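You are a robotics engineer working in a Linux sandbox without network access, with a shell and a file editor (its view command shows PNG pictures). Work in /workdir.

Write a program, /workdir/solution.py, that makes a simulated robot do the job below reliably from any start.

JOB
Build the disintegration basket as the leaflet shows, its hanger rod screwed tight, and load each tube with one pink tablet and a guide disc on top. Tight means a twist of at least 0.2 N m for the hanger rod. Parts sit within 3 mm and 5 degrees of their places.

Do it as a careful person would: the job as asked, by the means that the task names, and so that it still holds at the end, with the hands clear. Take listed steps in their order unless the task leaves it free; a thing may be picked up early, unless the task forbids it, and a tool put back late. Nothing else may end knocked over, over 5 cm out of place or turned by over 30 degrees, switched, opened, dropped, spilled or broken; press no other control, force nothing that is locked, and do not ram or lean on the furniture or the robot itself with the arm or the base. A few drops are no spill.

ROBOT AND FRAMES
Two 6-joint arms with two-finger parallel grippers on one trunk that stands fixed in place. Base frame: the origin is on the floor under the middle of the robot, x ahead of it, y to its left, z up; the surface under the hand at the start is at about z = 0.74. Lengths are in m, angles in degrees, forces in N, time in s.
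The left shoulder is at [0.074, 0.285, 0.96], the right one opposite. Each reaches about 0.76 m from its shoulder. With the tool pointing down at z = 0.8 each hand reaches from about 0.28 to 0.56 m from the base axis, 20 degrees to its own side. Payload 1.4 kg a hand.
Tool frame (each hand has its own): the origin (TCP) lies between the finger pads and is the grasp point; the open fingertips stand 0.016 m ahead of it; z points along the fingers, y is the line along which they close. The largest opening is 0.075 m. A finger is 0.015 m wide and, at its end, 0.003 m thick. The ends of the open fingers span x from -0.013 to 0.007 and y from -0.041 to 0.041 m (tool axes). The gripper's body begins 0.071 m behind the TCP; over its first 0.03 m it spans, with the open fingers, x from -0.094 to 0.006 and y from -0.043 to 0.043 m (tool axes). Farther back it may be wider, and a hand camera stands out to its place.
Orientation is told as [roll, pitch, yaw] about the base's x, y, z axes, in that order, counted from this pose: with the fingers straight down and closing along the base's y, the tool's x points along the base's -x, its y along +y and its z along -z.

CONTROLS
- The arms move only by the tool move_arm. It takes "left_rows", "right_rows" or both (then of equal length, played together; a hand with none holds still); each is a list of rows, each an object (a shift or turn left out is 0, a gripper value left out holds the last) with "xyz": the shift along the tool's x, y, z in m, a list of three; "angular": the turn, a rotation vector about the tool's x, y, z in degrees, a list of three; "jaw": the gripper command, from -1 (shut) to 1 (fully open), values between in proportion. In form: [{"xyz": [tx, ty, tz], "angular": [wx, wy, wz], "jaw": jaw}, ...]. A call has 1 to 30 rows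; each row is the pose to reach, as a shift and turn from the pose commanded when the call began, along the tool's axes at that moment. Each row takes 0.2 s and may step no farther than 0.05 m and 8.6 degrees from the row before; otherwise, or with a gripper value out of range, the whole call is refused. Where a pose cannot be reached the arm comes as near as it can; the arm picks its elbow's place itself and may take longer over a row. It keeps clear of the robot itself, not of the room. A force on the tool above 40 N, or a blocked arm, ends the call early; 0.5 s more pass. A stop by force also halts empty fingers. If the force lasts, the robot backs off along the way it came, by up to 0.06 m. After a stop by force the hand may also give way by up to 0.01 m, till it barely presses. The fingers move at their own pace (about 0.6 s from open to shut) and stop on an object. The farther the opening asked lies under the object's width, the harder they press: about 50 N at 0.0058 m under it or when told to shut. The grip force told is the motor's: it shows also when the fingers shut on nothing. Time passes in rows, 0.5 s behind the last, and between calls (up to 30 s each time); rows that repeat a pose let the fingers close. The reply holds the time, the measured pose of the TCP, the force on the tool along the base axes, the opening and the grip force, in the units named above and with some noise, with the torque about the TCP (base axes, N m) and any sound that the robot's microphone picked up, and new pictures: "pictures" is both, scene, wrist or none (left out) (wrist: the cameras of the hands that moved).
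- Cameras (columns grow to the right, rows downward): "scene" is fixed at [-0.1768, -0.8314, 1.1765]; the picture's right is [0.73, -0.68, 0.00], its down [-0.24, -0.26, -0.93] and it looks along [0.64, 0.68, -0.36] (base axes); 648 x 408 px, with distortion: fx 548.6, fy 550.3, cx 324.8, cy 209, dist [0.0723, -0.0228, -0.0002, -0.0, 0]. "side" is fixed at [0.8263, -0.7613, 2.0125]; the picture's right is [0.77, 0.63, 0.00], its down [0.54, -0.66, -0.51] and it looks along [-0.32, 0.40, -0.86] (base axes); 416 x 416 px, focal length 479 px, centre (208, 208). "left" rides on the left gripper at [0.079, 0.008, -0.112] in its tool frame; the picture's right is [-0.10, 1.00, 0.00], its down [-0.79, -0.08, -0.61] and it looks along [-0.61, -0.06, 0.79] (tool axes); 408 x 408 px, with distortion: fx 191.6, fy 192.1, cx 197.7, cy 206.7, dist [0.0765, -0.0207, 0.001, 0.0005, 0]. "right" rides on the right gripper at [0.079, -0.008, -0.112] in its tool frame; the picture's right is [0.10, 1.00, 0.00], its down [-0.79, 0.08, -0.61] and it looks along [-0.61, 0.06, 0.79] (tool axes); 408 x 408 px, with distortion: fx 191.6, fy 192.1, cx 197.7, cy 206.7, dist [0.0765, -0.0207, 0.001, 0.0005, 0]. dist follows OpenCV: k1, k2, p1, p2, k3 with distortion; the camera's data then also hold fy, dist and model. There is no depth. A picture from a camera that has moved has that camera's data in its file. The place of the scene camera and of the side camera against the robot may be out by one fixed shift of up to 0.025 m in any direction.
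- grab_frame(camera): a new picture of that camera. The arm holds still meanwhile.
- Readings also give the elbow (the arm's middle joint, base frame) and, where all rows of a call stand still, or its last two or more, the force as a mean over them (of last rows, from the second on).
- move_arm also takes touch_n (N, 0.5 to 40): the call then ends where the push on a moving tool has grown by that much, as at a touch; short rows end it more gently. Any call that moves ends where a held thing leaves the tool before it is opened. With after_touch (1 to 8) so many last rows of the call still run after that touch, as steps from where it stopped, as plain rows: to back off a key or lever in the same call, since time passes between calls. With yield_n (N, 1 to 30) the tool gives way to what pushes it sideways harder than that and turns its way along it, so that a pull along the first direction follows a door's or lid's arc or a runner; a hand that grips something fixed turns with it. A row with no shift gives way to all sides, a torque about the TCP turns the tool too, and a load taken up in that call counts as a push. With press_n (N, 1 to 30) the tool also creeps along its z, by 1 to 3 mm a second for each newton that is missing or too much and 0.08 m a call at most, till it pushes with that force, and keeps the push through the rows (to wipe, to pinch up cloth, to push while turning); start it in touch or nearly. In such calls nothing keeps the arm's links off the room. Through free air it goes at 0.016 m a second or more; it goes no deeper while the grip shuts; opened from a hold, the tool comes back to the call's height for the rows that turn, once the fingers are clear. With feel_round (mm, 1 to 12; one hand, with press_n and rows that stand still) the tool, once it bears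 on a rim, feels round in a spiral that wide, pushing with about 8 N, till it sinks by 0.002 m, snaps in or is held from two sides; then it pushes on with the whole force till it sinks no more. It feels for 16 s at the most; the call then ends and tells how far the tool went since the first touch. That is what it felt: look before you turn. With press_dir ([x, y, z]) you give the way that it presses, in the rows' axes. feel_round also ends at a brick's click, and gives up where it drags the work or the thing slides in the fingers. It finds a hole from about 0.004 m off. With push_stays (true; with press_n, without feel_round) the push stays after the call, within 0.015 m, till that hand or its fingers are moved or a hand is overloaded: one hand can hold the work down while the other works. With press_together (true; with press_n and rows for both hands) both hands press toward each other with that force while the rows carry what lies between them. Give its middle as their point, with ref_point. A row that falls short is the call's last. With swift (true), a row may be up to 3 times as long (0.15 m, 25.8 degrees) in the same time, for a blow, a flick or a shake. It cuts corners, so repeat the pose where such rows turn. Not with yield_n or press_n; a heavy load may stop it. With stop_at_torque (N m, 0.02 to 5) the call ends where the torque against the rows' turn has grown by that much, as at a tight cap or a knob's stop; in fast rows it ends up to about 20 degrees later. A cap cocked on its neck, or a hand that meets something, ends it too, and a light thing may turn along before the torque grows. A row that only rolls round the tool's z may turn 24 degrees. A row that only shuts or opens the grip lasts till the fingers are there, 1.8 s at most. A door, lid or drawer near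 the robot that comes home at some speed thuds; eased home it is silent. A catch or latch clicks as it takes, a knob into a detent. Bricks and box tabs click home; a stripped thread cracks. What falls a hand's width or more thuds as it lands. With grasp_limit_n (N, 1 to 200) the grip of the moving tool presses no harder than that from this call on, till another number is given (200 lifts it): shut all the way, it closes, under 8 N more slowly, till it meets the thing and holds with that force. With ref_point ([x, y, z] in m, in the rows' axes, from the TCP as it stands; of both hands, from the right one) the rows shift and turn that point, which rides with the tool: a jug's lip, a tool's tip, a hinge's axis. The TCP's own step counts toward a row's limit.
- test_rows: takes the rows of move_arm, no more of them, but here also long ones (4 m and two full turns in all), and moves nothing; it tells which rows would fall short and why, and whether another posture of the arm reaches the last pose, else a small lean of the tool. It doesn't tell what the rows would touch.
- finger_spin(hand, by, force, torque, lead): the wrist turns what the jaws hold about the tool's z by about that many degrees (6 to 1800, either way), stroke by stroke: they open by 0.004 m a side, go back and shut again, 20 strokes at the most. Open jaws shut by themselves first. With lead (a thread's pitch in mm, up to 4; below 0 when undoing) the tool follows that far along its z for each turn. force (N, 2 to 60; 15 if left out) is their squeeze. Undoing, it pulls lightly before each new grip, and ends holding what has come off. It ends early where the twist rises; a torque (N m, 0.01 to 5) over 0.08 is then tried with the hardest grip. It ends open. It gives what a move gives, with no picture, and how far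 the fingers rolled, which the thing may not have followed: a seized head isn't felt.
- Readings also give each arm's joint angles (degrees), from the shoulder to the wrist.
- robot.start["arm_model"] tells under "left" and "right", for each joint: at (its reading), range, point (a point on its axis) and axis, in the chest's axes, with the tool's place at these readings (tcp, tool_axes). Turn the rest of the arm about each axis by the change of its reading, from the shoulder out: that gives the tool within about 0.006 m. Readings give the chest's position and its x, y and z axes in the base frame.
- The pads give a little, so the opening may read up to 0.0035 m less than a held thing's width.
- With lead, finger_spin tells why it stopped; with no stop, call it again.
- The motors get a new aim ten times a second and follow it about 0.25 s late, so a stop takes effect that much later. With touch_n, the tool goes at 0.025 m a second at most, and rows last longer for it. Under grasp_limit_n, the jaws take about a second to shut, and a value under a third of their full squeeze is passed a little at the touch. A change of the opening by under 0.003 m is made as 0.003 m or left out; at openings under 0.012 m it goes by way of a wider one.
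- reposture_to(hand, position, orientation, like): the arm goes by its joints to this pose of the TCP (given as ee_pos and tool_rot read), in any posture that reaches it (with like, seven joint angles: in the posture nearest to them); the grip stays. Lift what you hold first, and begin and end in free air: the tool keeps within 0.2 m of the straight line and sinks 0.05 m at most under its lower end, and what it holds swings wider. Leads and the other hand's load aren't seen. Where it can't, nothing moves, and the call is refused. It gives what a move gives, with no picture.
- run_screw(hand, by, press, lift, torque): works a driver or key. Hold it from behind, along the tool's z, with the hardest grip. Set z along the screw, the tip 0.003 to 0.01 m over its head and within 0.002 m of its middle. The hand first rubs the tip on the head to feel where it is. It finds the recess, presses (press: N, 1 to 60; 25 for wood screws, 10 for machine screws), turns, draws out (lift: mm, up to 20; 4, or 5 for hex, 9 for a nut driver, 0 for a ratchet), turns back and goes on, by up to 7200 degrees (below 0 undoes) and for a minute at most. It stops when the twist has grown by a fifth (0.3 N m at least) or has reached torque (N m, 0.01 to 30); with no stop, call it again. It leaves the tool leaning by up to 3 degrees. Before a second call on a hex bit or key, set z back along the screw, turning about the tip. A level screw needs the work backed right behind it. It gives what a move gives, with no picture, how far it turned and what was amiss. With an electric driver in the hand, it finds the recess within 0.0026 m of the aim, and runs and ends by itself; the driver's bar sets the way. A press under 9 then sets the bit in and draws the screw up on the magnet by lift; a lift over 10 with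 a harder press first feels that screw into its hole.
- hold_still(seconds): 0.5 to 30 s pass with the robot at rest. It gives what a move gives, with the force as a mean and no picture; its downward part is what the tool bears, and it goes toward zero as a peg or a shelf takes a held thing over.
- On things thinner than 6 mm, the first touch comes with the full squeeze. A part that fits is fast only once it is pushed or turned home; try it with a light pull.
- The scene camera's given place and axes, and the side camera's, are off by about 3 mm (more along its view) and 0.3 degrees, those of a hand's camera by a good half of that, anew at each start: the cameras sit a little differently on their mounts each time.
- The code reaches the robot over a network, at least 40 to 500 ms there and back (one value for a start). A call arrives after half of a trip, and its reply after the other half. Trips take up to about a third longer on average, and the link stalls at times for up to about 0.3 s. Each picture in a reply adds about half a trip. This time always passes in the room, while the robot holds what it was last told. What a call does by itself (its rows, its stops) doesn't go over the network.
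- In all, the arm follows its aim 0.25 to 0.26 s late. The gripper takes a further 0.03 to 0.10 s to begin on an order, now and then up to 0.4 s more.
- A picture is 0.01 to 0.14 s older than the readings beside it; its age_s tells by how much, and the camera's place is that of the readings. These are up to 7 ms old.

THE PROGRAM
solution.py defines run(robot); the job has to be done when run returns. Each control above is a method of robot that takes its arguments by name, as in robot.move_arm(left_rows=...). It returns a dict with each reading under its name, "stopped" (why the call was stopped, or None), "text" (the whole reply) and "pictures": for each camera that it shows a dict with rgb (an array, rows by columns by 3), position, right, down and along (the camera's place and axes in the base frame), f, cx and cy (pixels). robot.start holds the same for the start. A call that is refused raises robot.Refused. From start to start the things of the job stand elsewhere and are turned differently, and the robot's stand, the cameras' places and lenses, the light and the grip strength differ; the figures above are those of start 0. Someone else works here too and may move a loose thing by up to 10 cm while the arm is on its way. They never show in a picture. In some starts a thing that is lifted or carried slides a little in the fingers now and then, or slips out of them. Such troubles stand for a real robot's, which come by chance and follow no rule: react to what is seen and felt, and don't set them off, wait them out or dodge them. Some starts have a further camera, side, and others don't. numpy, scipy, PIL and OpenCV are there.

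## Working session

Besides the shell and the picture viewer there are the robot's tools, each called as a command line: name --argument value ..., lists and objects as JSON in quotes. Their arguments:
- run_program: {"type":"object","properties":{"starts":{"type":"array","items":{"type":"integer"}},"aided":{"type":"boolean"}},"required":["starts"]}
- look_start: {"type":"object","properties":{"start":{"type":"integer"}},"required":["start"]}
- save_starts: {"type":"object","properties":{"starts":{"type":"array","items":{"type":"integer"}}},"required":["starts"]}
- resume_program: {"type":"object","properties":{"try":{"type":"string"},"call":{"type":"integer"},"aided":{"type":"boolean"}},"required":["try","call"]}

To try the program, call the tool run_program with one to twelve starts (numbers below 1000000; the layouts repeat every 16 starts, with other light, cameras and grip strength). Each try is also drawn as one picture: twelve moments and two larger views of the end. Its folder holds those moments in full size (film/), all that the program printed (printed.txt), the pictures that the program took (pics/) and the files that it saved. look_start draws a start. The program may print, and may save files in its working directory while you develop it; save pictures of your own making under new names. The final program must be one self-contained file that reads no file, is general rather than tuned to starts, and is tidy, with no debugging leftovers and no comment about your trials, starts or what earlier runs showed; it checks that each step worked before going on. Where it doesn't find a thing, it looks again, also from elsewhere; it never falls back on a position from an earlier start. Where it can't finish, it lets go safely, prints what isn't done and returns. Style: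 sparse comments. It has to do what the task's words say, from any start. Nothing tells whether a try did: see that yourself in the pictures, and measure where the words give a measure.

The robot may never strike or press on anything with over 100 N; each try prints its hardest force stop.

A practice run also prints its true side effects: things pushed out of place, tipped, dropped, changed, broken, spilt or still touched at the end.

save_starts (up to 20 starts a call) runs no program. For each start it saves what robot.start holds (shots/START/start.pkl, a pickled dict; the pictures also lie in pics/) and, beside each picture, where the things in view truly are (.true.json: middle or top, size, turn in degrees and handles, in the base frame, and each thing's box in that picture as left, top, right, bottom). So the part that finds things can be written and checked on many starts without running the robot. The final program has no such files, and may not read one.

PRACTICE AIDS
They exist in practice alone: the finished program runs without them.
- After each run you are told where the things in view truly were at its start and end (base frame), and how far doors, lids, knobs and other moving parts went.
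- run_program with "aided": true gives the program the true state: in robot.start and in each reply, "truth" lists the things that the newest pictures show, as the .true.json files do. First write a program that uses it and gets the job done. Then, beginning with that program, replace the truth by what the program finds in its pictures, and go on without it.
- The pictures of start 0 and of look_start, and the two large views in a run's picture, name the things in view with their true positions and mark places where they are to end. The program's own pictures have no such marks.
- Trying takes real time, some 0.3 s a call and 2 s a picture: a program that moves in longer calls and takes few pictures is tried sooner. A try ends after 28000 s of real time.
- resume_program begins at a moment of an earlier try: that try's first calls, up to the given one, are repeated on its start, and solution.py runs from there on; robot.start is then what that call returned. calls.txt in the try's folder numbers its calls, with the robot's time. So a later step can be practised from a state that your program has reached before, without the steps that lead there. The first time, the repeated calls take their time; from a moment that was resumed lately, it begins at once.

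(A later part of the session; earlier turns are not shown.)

View /workdir/v/a.png

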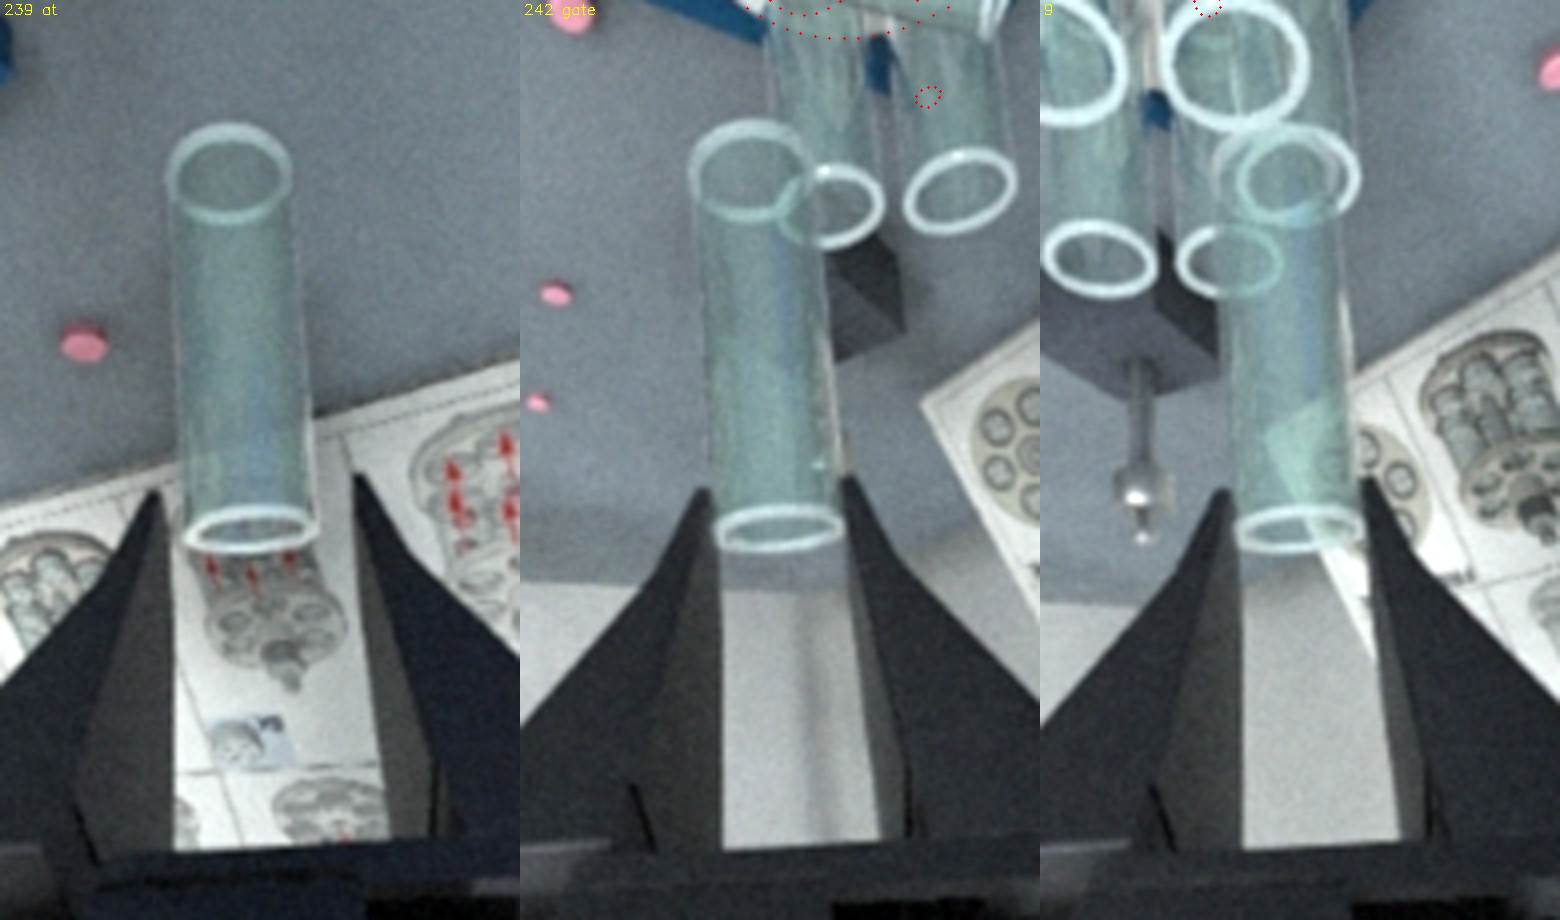

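```bash
cd /workdir; wc -l src/*.py; cat src/p7_site.py
```

```text
    81 src/dev.py
   192 src/p1_base.py
   308 src/p2_view.py
   223 src/p3_arm.py
    98 src/p4_calib.py
   202 src/p5_find.py
   258 src/p6_plan.py
   267 src/p7_site.py
   221 src/p8_hand.py
   424 src/p9_job.py
     8 src/x_1.py
    20 src/x_2.py
    36 src/x_3.py
    36 src/x_4.py
    21 src/x_5.py
    39 src/x_cal.py
     6 src/x_disc.py
    28 src/x_moved.py
     8 src/x_rod.py
    20 src/x_survey.py
    37 src/x_trouble.py
    11 src/z_run.py
  2544 total


# ---------------------------------------------------------------- the workplace

PARK = (-30, 0.2, 1.0, 0)
SURVEY = [(-15, 0.26, 0.98, 0), (12, 0.26, 0.98, 0), (42, 0.26, 0.98, 0),
          (45, 0.44, 0.98, 15), (28, 0.44, 0.98, 15), (10, 0.44, 0.98, 15), (-10, 0.44, 0.98, 15)]
ELSEWHERE = [(0, 0.19, 0.95, -15), (30, 0.19, 0.95, -15), (55, 0.3, 0.98, 0),
             (48, 0.55, 0.97, 32), (34, 0.55, 0.97, 32), (20, 0.55, 0.97, 32), (4, 0.55, 0.97, 32), (-14, 0.55, 0.97, 32)]
OWN_WIDTH = 0.45  # to either side of the stand; what lies farther out is likely somebody else's
AMPLE_ROOM, LEAST_ROOM = 40 * MM, 15 * MM
SEATS = {TUBE: at(HOLES) @ shift(z=TUBE_LEN / 2 - POCKET_DEPTH),
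         LID: shift(z=np.array([LID_TOP])),
         ROD: shift(z=np.array([HUB_TOP + 4 * MM])),
         TABLET: at(HOLES) @ shift(z=LID_TOP + 8 * MM),
         DISC: at(HOLES) @ shift(z=LID_TOP + 0.2 * MM)}
FINDERS = {TUBE: find_tubes, LID: find_lid, ROD: find_holder, DISC: find_discs, TABLET: find_tablets}


class Workplace:
    """The arms, and what they have seen of the bench."""

    def __init__(self, robot):
        self.robot = robot
        self.arms = [Arm(robot, side) for side in ('left', 'right')]
        self.active = None
        self.base = None
        self.fixed, self.loose, self.fitted, self.unseated = [], [], [], []
        self.furniture, self.fences, self.holder = [], [], None
        self.empty = {kind: list(range(len(seats))) for kind, seats in SEATS.items()}
        self.failures = []

    @property
    def wanted(self):
        return {kind: len(seats) for kind, seats in self.empty.items()}

    @property
    def rod_in_holder(self):
        return at([*self.holder.place[:2], TABLE + HOLDER_FLOOR + ROD_LEN])

    def failures_of(self, kind, place):
        return sum(other is kind and norm((spot - place)[:2]) < 0.012 for other, spot in self.failures)

    def on_base(self, place):
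        return norm((place - self.base[:3, 3])[:2]) < PLATE_R + 5 * MM

    def on_bench(self, place):
        """Whether a place is well behind the front edge of the bench."""
        return (place - self.base[:3, 3]) @ self.base[:3, 0] > -0.2

    def solids(self, but=None):
        return self.fixed + self.fences + [solid for thing in self.loose + self.fitted if thing is not but for solid in thing.solids]

    def other_hand(self, arm):
        return post(at(self.arms[arm is self.arms[0]].tool[:3, 3] - [0, 0, 0.03]), 0.11, 0.4)

    def room(self, arm, joints, solids, opening, far=0.04):
        frames = [arm.root @ frame for frame in link_frames(joints)]
        riding = np.vstack([hand_balls(opening), arm.load])
        return np.minimum(clearance(solids + BODY, frames[3], riding, far), clearance(solids, frames[1], FOREARM_BALLS, far))

    def go(self, arm, goal, opening=None, look=False):
        """Takes the arm to these joint angles by the shortest of a few ways that is clear."""
        if np.isnan(goal).any():
            raise Setback('out of reach')
        if self.active not in (None, arm):
            self.park()
        self.active = arm
        solids = self.solids() + [self.other_hand(arm)]
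        last_width = arm.opening if opening is None else opening

        def raised(q):
            above = arm.solve(shift(z=np.array([0.03, 0.06, 0.1, 0.15])) @ arm.pose(q))
            back = [[q - [0, angle, 0, 0, 0, 0]] for angle in (0.1, 0.2, 0.35, 0.55)]
            return [[]] + [[p] for p in above if not np.isnan(p).any()] + back

        def gaps(joints, far):
            return np.concatenate([self.room(arm, half, solids, width, far) for half, width
                                   in zip(np.array_split(joints, 2), (max(arm.opening, last_width), last_width))])

        ways = [np.array([arm.joints] + up + down + [goal]) for up in raised(arm.joints) for down in raised(goal)]
        tried = []
        for way in sorted(ways, key=lambda way: norm(np.diff(forward(way)[:, :3, 3], axis=0)).sum() + 0.02 * len(way)):
            joints = np.vstack([np.linspace(a, b, int(abs(a - b).max() / 0.025) + 2) for a, b in zip(way, way[1:])])
            gap = gaps(joints, AMPLE_ROOM)
            gone = np.r_[0, np.cumsum(norm(np.diff(forward(joints)[:, :3, 3], axis=0)))]
            short, tight = ((np.minimum(room, np.minimum(gap[0] + slope * gone, gap[-1] + slope * (gone[-1] - gone))) - gap).max()
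                            for room, slope in ((AMPLE_ROOM, 0.3), (LEAST_ROOM, 0.1)))
            tried.append((short + 3 * tight, tight, joints))
            if tried[-1][0] < 5 * MM + 0.2 * MM * len(tried):
                break
        _, tight, joints = min(tried, key=lambda way: way[0])
        print('  go', arm.side, len(tried), round(_ * 1e3), round(tight * 1e3), (arm.pose(goal)[:3, 3] * 1e3).round(), (goal / DEG).round())  #D
        if tight > 6 * MM or gap[-1] < 0:
            raise Setback('no clear way')
        corners = (joints[:, None] == joints).all(-1).sum(1) > 1
        corners[[0, -1]] = True
        arm.travel(eased(joints, np.clip(gaps(joints, 0.08) * np.where(corners, 0.4, 1), 0.015, 0.08)), opening=opening, look=look)
        arm.check()
        return arm.look() if look else None

    def park(self):
        arm, self.active = self.active, None
        self.go(arm, arm.station(*PARK))
        self.active = None

    def survey(self, stations, aside=0):
        views = []
        for arm in sorted(self.arms, key=lambda arm: arm is not self.active):
            for swing, *rest in stations:
                with suppress(Setback):
                    views.append(self.go(arm, arm.station(swing + aside, *rest), 0, look=True))
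        return views

    def calibration_poses(self, arm, view, base, count=6):
        """Postures of wide variety, well above the bench, from which the camera sees the base."""
        random = np.random.default_rng(0)
        places = base[:3, 3] + random.uniform([-0.25, -0.2, 0.14], [0.03, 0.2, 0.3], (40000, 3))
        yaw, lean, roll = random.uniform([-2.5, -1, -0.6], [2.5, 0.6, 0.6], (40000, 3)).T
        tools = at(places) @ rot(Z, yaw) @ rot(Y, lean) @ rot(X, roll) @ DOWN
        q = arm.solve(tools, 6 * DEG)
        seen = carry(inv(tools @ arm.mount), base[None, :3, 3])[:, 0]
        uv = view.image_of(seen) - view.centre
        good = (abs(q[:, 0]) < 1.2) & (norm(seen) < 0.34) & (abs(uv - [0, -105]) < [120, 45]).all(1)
        q, tools = q[good], tools[good]
        behind = block(base @ shift(x=0.28), 0.4, 2, 1)
        q = q[clearance([block(base, 2, 2, 0.12), behind, *BODY, self.other_hand(arm)], tools, hand_balls(0)[::3]) > 0.01]
        chosen = [arm.joints]
        for _ in range(count if len(q) else 0):
            chosen.append(q[norm((q[:, None] - chosen) * [3, 2, 2, 1, 1, 0.6]).min(1).argmax()])
        return sorted(chosen[1:], key=lambda q: q[5])

    def calibrate(self, views):
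        """Finds the base and the errors of the arms. Returns the views with those taken on the way."""
        calibration = Calibration(self.arms, [spot_fingertip([view for view in views if view.arm is arm]) for arm in self.arms])

        def add(view):
            fit = spot_base(view)
            if fit:
                calibration.add(view, fit)
            return view

        for view in views:
            add(view)
        if not calibration.sightings:
            views += map(add, self.survey(ELSEWHERE))
        if not calibration.sightings:
            raise Setback('the lower plate was not found')
        calibration.solve()
        base = calibration.base
        self.fixed = [block(base @ shift(z=-0.02), 0.6, 1.4, 0.13), block(base @ shift(x=0.34), 0.3, 0.7, 0.22)]
        for arm in self.arms[::-1]:
            own = next(view for view in views if view.arm is arm)
            for q in self.calibration_poses(arm, own, base):
                with suppress(Setback):
                    views.append(add(self.go(arm, q, look=True)))
        calibration.solve()
        print('calibration', len(calibration.sightings), norm(calibration.misses).round(1), calibration.x[:3], [a.offset / DEG for a in self.arms])  #D
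        self.calibration = calibration  #D
        self.base = calibration.base
        for view in views:
            view.update()
        balance_colours(views, self.base)
        return views

    def support(self, pose, kind, reach=0.008):
        """How far up a thing has to go to rest on the bench or the furniture; None if that is more than reach either way."""
        lifts = np.arange(-reach, reach, 0.25 * MM)
        balls = kind.balls * [0.25, 0.25, 1, 1] if is_upright(pose) else kind.balls
        free = clearance([solid for solid in self.fixed if solid.bears], shift(z=lifts) @ pose, balls) > 0
        return lifts[free.argmax()] if free.any() and not free[0] else None

    def on_support(self, pose, kind, reach=0.008):
        return shift(z=self.support(pose, kind, reach) or 0) @ pose

    def across(self, place):
        return (place - self.base[:3, 3]) @ self.base[:3, 1]

    def merit(self, kind, fit):
        """High for a find that is well seen, lies within the job's part of the bench and rests on something."""
        merit = fit.quality - 3 * max(abs(self.across(fit.place)) - OWN_WIDTH, 0) - self.on_base(fit.place)
        if self.furniture and kind is not ROD:
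            merit -= 0.3 * (self.support(fit.pose, kind) is None)
            merit -= 0.5 * any(solid.distance(fit.place) < 4 * MM for solid in self.fixed if solid.half[2] > 0.015)
        return merit

    def likeliest(self, kind, fits, count):
        """The best of the finds, without those that repeat a better one; a few more if some are doubtful."""
        things = []
        for thing in sorted((Thing(kind, fit.pose, self.merit(kind, fit)) for fit in fits), key=lambda thing: -thing.merit):
            if thing.merit > 0.15 and all(norm((thing.place - other.place)[:2]) > kind.apart for other in things):
                things.append(thing)
        things.sort(key=lambda thing: 0.1 * self.failures_of(kind, thing.place) - thing.merit)
        return things[:count + 2 * any(thing.merit < 0.35 for thing in things[:count])]

    def take_stock(self, views, furnish):
        """Finds the things that are still wanted, and if asked also the furniture. Tells whether all were well seen."""
        plan, wanted = Plan(views, self.base, -0.27, 0.36, 0.64), self.wanted
        fits = {kind: FINDERS[kind](plan) for kind, count in wanted.items() if count}
        if furnish:
            self.furniture = []
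            things = [thing for kind in fits for thing in self.likeliest(kind, fits[kind], wanted[kind])]
            self.furniture = furniture(plan, self.base, things)
        if ROD in fits and (furnish or self.holder is None or self.failures_of(ROD, self.holder.place)):
            self.holder = next(iter(self.likeliest(ROD, fits[ROD], 1)), self.holder)
        self.fixed = self.furniture + ([Solid(self.holder.pose, HOLDER)] if self.holder else [])
        things = [thing for kind in fits if kind is not ROD for thing in self.likeliest(kind, fits[kind], wanted[kind])]
        for thing in things:
            thing.pose = self.on_support(thing.pose, thing.kind)
        if wanted[ROD] and self.holder:
            things.append(Thing(ROD, self.rod_in_holder, self.holder.merit))
        for kind in fits:  #D
            print(kind.name, [(round(float(f.merit), 2), *(f.place * 1e3).round().astype(int).tolist()) for f in self.likeliest(kind, fits[kind], wanted[kind] + 2)])  #D
        self.loose = things + self.unseated
        edges = [side * max([OWN_WIDTH + 0.02] + [side * self.across(thing.place) + 0.07 for thing in things]) for side in (-1, 1)]
        self.fences = [block(self.base @ shift(0.1, edge + 0.3 * np.sign(edge), TABLE - PLATE_Z), 0.5, 0.6, 0.12) for edge in edges]
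        return all(self.in_sight(kind) >= count for kind, count in wanted.items())

    def in_sight(self, kind):
        return sum(thing.kind is kind and thing.merit > 0.35 for thing in self.loose)

    def look_round(self, views=(), furnish=False):
        """Takes stock of the bench, and looks again from elsewhere if something is missing."""
        aside = 7 * np.sin(2.4 * len(self.failures))
        views = list(views) or self.survey(SURVEY, aside)
        if not views:
            raise Setback('the bench cannot be seen')
        self.check_basket(views)
        if not self.take_stock(views, furnish):
            self.take_stock(views + self.survey(ELSEWHERE, aside), furnish)

    def is_seated(self, lid):
        off = untwist(inv(self.base @ SEATS[LID][0]) @ lid)
        return abs(off[:3]).max() < 3 * MM and norm(off[3:5]) < 2 * DEG and abs(off[5]) < 5 * DEG

    def mark_fitted(self, kind, k):
        self.empty[kind].remove(k)
        if kind in (TUBE, LID, ROD):
            self.fitted.append(Thing(kind, self.base @ SEATS[kind][k]))

    def check_basket(self, views):
        """A part that slipped from the hand may have fallen onto its seat, and a tube may have been knocked out."""
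        def fit(shape, seat, room, reaches=(3, 2, 1.5)):
            return Fit(best_views(views, seat[:3, 3]) or views, shape, seat, room, reaches)

        def was_tried(kind, k):
            return k in self.empty[kind] and self.failures_of(kind, (self.base @ SEATS[kind][k])[:3, 3]) > 0

        self.unseated = []
        if was_tried(LID, 0):
            seat = self.base @ SEATS[LID][0] @ shift(z=2 * MM)
            lid = max((fit(lid_shape, seat @ rot(Z, turn * DEG), slack(5, 3, 3, 6), (6, 4, 3, 2, 1.5)) for turn in (0, -20, 20)),
                      key=lambda lid: lid.quality)
            print('  lid', round(lid.quality, 2), untwist(inv(seat) @ lid.pose) / ([MM] * 3 + [DEG] * 3))  #D
            if lid.quality > 0.65 and self.is_seated(lid.pose):
                self.mark_fitted(LID, 0)
            elif lid.quality > 0.65:
                self.unseated = [Thing(LID, lid.pose)]
        if self.empty[LID] and not self.unseated:
            for k, seat in enumerate(self.base @ SEATS[TUBE]):
                quality = fit(rim_shape, seat, slack(1, 1, 0.01, 0.01)).quality
                print('  rim', k, round(quality, 2), k in self.empty[TUBE])  #D
                if was_tried(TUBE, k) and quality > 0.6:
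                    self.mark_fitted(TUBE, k)
                elif k not in self.empty[TUBE] and quality < 0.3:
                    self.fitted = [tube for tube in self.fitted if norm(tube.place - seat[:3, 3]) > TUBE_R]
                    self.empty[TUBE].append(k)
```

```bash
cd /workdir; cat src/p8_hand.py
```

```text
# ---------------------------------------------------------------- taking and setting down

GAPE, RAKE_GAP = 10 * MM, 10 * MM
PECKS = [radius * MM * np.array([np.cos(2.4 * k), np.sin(2.4 * k), 0]) for k, radius in enumerate([0, 0, *np.linspace(1, 3, 14)])]


def turned_like(pose, model):
    """The pose, spun about its own z to lie as near as it can to the model."""
    return pose @ rot(Z, bearing((inv(pose) @ model)[:3, 0]))


class Hands(Workplace):
    def is_hidden(self, thing, place, view):
        return thing.kind in (TABLET, DISC) and sight_room(self.solids(thing), place, view.eye - place) < 0.3 * thing.kind.width

    def sight(self, thing, view):
        """Measures a resting thing anew. The size of a small thing tells its distance badly, so it is taken
        to lie on its line of sight, as near as can be to where it was. One that is missed a second time in a place where
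        it has been found again only shows badly from here."""
        kind = thing.kind
        if self.is_hidden(thing, thing.place, view):
            print('  sight hidden')  #D
            return
        spin = 4 if kind is LID or not is_upright(thing.pose) else 0.01
        fit = Fit([view], kind.shape, thing.pose, slack_about(inv(thing.pose) @ at(thing.place), slack(3, 1.5, 0.3, spin)), (6, 4, 3, 2, 1.5))
        ray, moved = unit(fit.place - view.eye), fit.place - thing.place
        across = max(1.3 * MM, norm(np.cross(ray, moved)))
        weights = ray / np.array([across, across, 1.2 * MM]) ** 2
        back = (weights @ moved) / (weights @ ray) * (kind is not LID)
        print('  sight', kind.name, round(fit.quality, 2), fit.count, (moved - back * ray) * 1e3, round(back * 1e3, 1))  #D
        if fit.quality > (0.2 if kind is ROD else 0.3):
            thing.pose = at(-back * ray) @ fit.pose
        elif not self.failures_of('unseen', thing.place):
            self.failures.append(('unseen', thing.place))
            self.loose.remove(thing)
            raise Setback(f'the {kind.name} is not where it was')

    def pick(self, thing, leg):
        arm, kind = leg.arm, thing.kind
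        deeper = (kind is DISC) * min(max(self.failures_of(kind, thing.place) - 1, 0), 2) * MM
        grasp = inv(thing.pose) @ shift(z=-deeper) @ leg.pick
        self.robot.tag = 'hover'  #D
        self.sight(thing, self.go(arm, arm.solve(shift(z=kind.lift) @ leg.pick), kind.width + GAPE, look=True))
        arm.descend(thing.pose @ grasp, (0.024, 0.014, 0.007))
        self.robot.tag = 'at'  #D
        self.sight(thing, arm.look())
        tool = thing.pose @ grasp
        arm.settle(shift(z=0.007) @ tool, MM, 3)
        arm.descend(tool, (0.004, 0.002))
        if kind is TABLET:
            arm.sink(tool, np.arange(0, 7, 2) * MM, 3.5 * MM)
        else:
            arm.creep(tool)
        if kind is DISC:
            arm.settle(tool, 1.2 * MM, 12, 0.7 * MM)
            arm.relax(tool)
        print('  tips', (carry(arm.tool, FINGER)[:, 2].min() - thing.place[2] - kind.bottom) * 1e3, arm.miss(tool)[:3] * 1e3)  #D
        arm.look()  #D
        arm.jaws(kind.shut, 6, grasp_limit_n=kind.squeeze)
        print('  width', arm.opening, arm.reply[arm.side + '_finger_force'])  #D
        hold = inv(arm.tool) @ thing.pose
        if not self.grips(arm, kind) or arm.reply[arm.side + '_finger_force'] < 3:
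            arm.jaws(kind.width + GAPE)
            arm.rise(kind.lift)
            raise Setback(f'the {kind.name} was missed')
        self.loose.remove(thing)
        arm.held, arm.hold = thing, shift(y=-hold[1, 3]) @ hold
        arm.descend(tool, [h for h in (0.008, 0.016, 0.028, 0.04) if kind is ROD])
        arm.rise(kind.lift - (arm.tool - tool)[2, 3])

    def awkwardness(self, kind, pose, solids):
        """The cost of the best grip on a thing."""
        goal = Goal(kind, pose, solids, kind.lift, GAPE)
        return min((goal.table(arm)[0] + kind.grip_costs).min() for arm in self.arms)

    def plan_drag(self, thing, solids):
        """The arm, the pose of its shut fingers and the move that best bring a thing to where it can be gripped.
        A flat thing is drawn by its top, a lying tube is raked from behind."""
        kind, random = thing.kind, np.random.default_rng(len(self.failures))
        if is_upright(thing.pose):
            ways = [(way, [0, 0, kind.top]) for way in circle((0, 0, 0), 1, 16, 0)[0] if kind not in (TUBE, ROD)]
        else:
            along = unit(thing.pose[:3, 2] * [1, 1, 0])
            ways = [(way, [0, 0, 4 * MM] - (behind + RAKE_GAP + 3 * MM) * way) for line, behind in ((along, TUBE_LEN / 2), (np.cross(along, [0, 0, 1]), TUBE_R))
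                    for way in (line, -line)]
        yaw, lean, roll = random.uniform([-np.pi, 0, -np.pi], [np.pi, 60 * DEG, np.pi], (12000, 3)).T
        turns = facing(yaw, lean) @ rot(Z, roll)
        tips = carry(turns, hand_balls(0)[hand_balls(0)[:, 2] > 14 * MM, :3])
        turns = at(-tips[np.arange(len(tips)), tips[..., 2].argmin(1)]) @ turns
        options = []
        for (way, touch), arm in itertools.product(ways, self.arms):
            tools = at(thing.place + touch) @ turns
            tools = tools[arm.reaches(tools)][:500]
            costs = np.zeros(len(tools))
            for length in np.arange(0, 0.091, 0.015):
                pose, raised = at(length * way) @ thing.pose, at(length * way + [0, 0, 1.5 * MM])
                if length and (clearance(solids + BODY, raised @ thing.pose[None], kind.balls)[0] < MM or not self.on_bench(pose[:3, 3])):
                    break
                costs = np.maximum(costs, Goal(kind, pose, solids, 0.03, -kind.width).judge(arm, raised @ tools))
                if not np.isfinite(costs).any():
                    break
                if length > 0.02:
                    options.append((costs.min() + 40 * length, arm, tools[costs.argmin()], length * way))
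        best = (np.inf,)
        for cost, arm, tool, move in sorted(options, key=lambda option: option[0]):
            if cost + 3 < best[0]:
                farther = norm((thing.place + move - arm.root[:3, 3])[:2]) - norm((thing.place - arm.root[:3, 3])[:2])
                cost += min(self.awkwardness(kind, at(move) @ thing.pose, solids), 40 + 200 * farther)
                best = min(best, (cost, arm, tool, move), key=lambda option: option[0])
        print('DRAG', kind.name, thing.place * 1e3, len(options), best[0], best[1:] and (best[1].side, best[3] * 1e3, best[1].solve(best[2]) / DEG, round(np.arccos(-best[2][2, 2]) / DEG)))  #D
        return best[1:]

    def drag(self, thing, arm, tool, move):
        before, length = thing.place, norm(move) + RAKE_GAP * (not is_upright(thing.pose))
        self.robot.tag = 'drag'  #D
        self.sight(thing, self.go(arm, arm.solve(shift(z=0.03) @ tool), 0, look=True))
        tool = at((thing.place - before) * [1, 1, 0]) @ tool
        arm.descend(tool, (0.02, 0.014, 0.01))
        arm.settle(shift(z=0.009) @ tool, MM, 3)
        arm.sink(shift(z=0.009) @ tool, np.arange(2, 14 if is_upright(thing.pose) else 10, 2) * MM, 2.5 * MM)
        print('  down', arm.miss(tool)[:3] * 1e3); arm.look()  #D
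        press, high = (arm.pressing(3 * MM), arm.miss(tool)[2]) if is_upright(thing.pose) else (np.eye(4), 0)
        arm.push(*[at(way * unit(move)) @ shift(z=high * max(1 - way / 0.015, 0)) @ press @ tool for way in np.arange(0, length + MM, 0.003)])
        print('  dragged', arm.miss(at(move) @ tool)[:3] * 1e3); arm.look()  #D
        thing.pose = at(move) @ thing.pose
        arm.rise(0.03)

    @staticmethod
    def grips(arm, kind):
        return max(kind.width - 4.5 * MM, kind.shut + 1.5 * MM) < arm.opening < kind.width + 2 * MM

    def see_load(self, arm, view):
        """Measures how the thing lies in the fingers, where it may have slid up or down, or turned."""
        kind, guess = arm.held.kind, view.tool @ arm.hold
        if not self.grips(arm, kind):
            raise Setback(f'the {kind.name} slipped out')
        if self.is_hidden(arm.held, guess[:3, 3], view):
            return
        pinch = view.tool @ shift(z=0.01)
        level = at(pinch[:3, 3]) @ rot(Z, bearing(pinch[:3, 1]) - np.pi / 2)
        room = slack_about(inv(guess) @ level, [kind.depth_slack, 0.3 * MM, 1.2 * MM, 0.7 * DEG, kind.turn_slack, 0.7 * DEG])
        if kind is DISC:
            pose, clearness = match_bores(view, guess, room)
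            pose, seen = turned_like(pose, guess), clearness > 0.06
        else:
            fit = Fit([view], kind.shape, guess, room)
            if kind is not TABLET:
                slides = [level @ shift(z=rise * MM) @ rot(Y, turn * DEG) @ inv(level) @ guess
                          for rise in range(-24, 7, 3) for turn in (-7, 0, 7)]
                slid = max((Fit([view], kind.shape, slide, room) for slide in slides), key=lambda fit: fit.count)
                slid = Fit([view], kind.shape, slid.pose, room)
                print('  slid', fit.count, slid.count, (slid.pose - guess)[:3, 3] * 1e3, untwist(inv(view.tool) @ slid.pose @ inv(arm.hold))[3:] / DEG)  #D
                fit = slid if slid.count > 1.25 * fit.count + 5 else fit
            pose, seen = fit.pose, fit.count > 12
            clearness = fit.count, fit.quality  #D
        hold = inv(view.tool) @ pose
        print('  load', np.round(clearness, 2), (pose - guess)[:3, 3] * 1e3, untwist(hold @ inv(arm.hold))[3:] / DEG)  #D
        if seen:
            arm.hold = hold

    def let_go(self, arm, gape, rise=0.035):
        thing = arm.held
        thing.pose = arm.tool @ arm.hold
        arm.jaws(thing.kind.width + gape, 4)
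        arm.held = None
        arm.take_lead()
        arm.rise(rise)
        return thing

    def bring(self, leg):
        """Carries the held thing to high over its seat. Returns its pose in the seat, spun as the grip has it."""
        arm, end = leg.arm, leg.end
        pose = min(end.pose @ end.kind.turns, key=lambda turn: norm(untwist(inv(turn) @ leg.place @ arm.hold)[3:]))
        if end.kind is not LID:
            pose = turned_like(pose, leg.place @ arm.hold)
        self.robot.tag = 'gate'  #D
        self.go(arm, arm.solve(shift(z=end.rise) @ pose @ inv(arm.hold), 0), look=True)
        return pose

    def line_up(self, leg, pose, see_seat, over, within=0.8 * MM):
        """Looks and corrects until the held thing hangs so far over its seat. Returns the tool pose that puts it home."""
        arm = leg.arm
        for _ in range(5):
            view = arm.look()
            self.robot.tag = 'low'  #D
            self.see_load(arm, view)
            tool = see_seat(view) @ pose @ inv(arm.hold)
            turned = norm(untwist(inv(leg.place) @ tool)[3:5]) > 5 * DEG
            if turned and leg.end.judge(arm, (pose @ inv(arm.hold))[None])[0] == np.inf:
                raise Setback(f'the {arm.held.kind.name} has turned in the fingers')
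            miss = arm.miss(over @ tool)
            if norm(miss[:2]) < within and abs(miss[2]) < 2.5 * MM:
                break
            if miss[2] > 6 * MM:
                arm.descend(over @ tool, [h for h in (0.05, 0.02, 0.009, 0.004, 0) if h < miss[2] - 0.002])
            arm.settle(over @ tool, 0.75 * within)
        return tool

    def enter(self, leg, see_seat, entry, depth):
        """Lowers the held thing into a seat whose mouth it meets at this height over its place. Where it lands on the rim,
        which also tells how far it is from the camera, it is tried a little to one side. Returns the tool pose that puts it home."""
        arm, pose = leg.arm, self.bring(leg)
        for aside in PECKS:
            tool = self.line_up(leg, pose, see_seat, at(aside) @ shift(z=entry + 3.5 * MM))
            mouth, home = at(aside) @ shift(z=entry) @ tool, tool @ arm.hold
            level = arm.foot(mouth)[2]
            arm.sink(mouth, np.arange(MM, depth + 4 * MM, 2 * MM), 5 * MM)
            print('  enter', aside * 1e3, arm.miss(mouth)[:3] * 1e3)  #D
            self.robot.tag = 'rim'  #D
            view = arm.look()
            self.see_load(arm, view)
            sunk = level - arm.foot(arm.tool)[2]
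            print('  sunk', round(sunk * 1e3, 1))  #D
            if sunk > 0.6 * depth:
                return home @ inv(arm.hold)
            ray = view.eye - arm.foot(arm.tool)
            arm.hold = inv(arm.tool) @ at(ray / ray[2] * (sunk - np.clip(sunk, -MM, 1.3 * MM))) @ arm.tool @ arm.hold
            arm.creep(shift(z=14 * MM) @ mouth, shift(z=3.5 * MM) @ mouth)
        raise Setback(f'the {arm.held.kind.name} does not go in')
```

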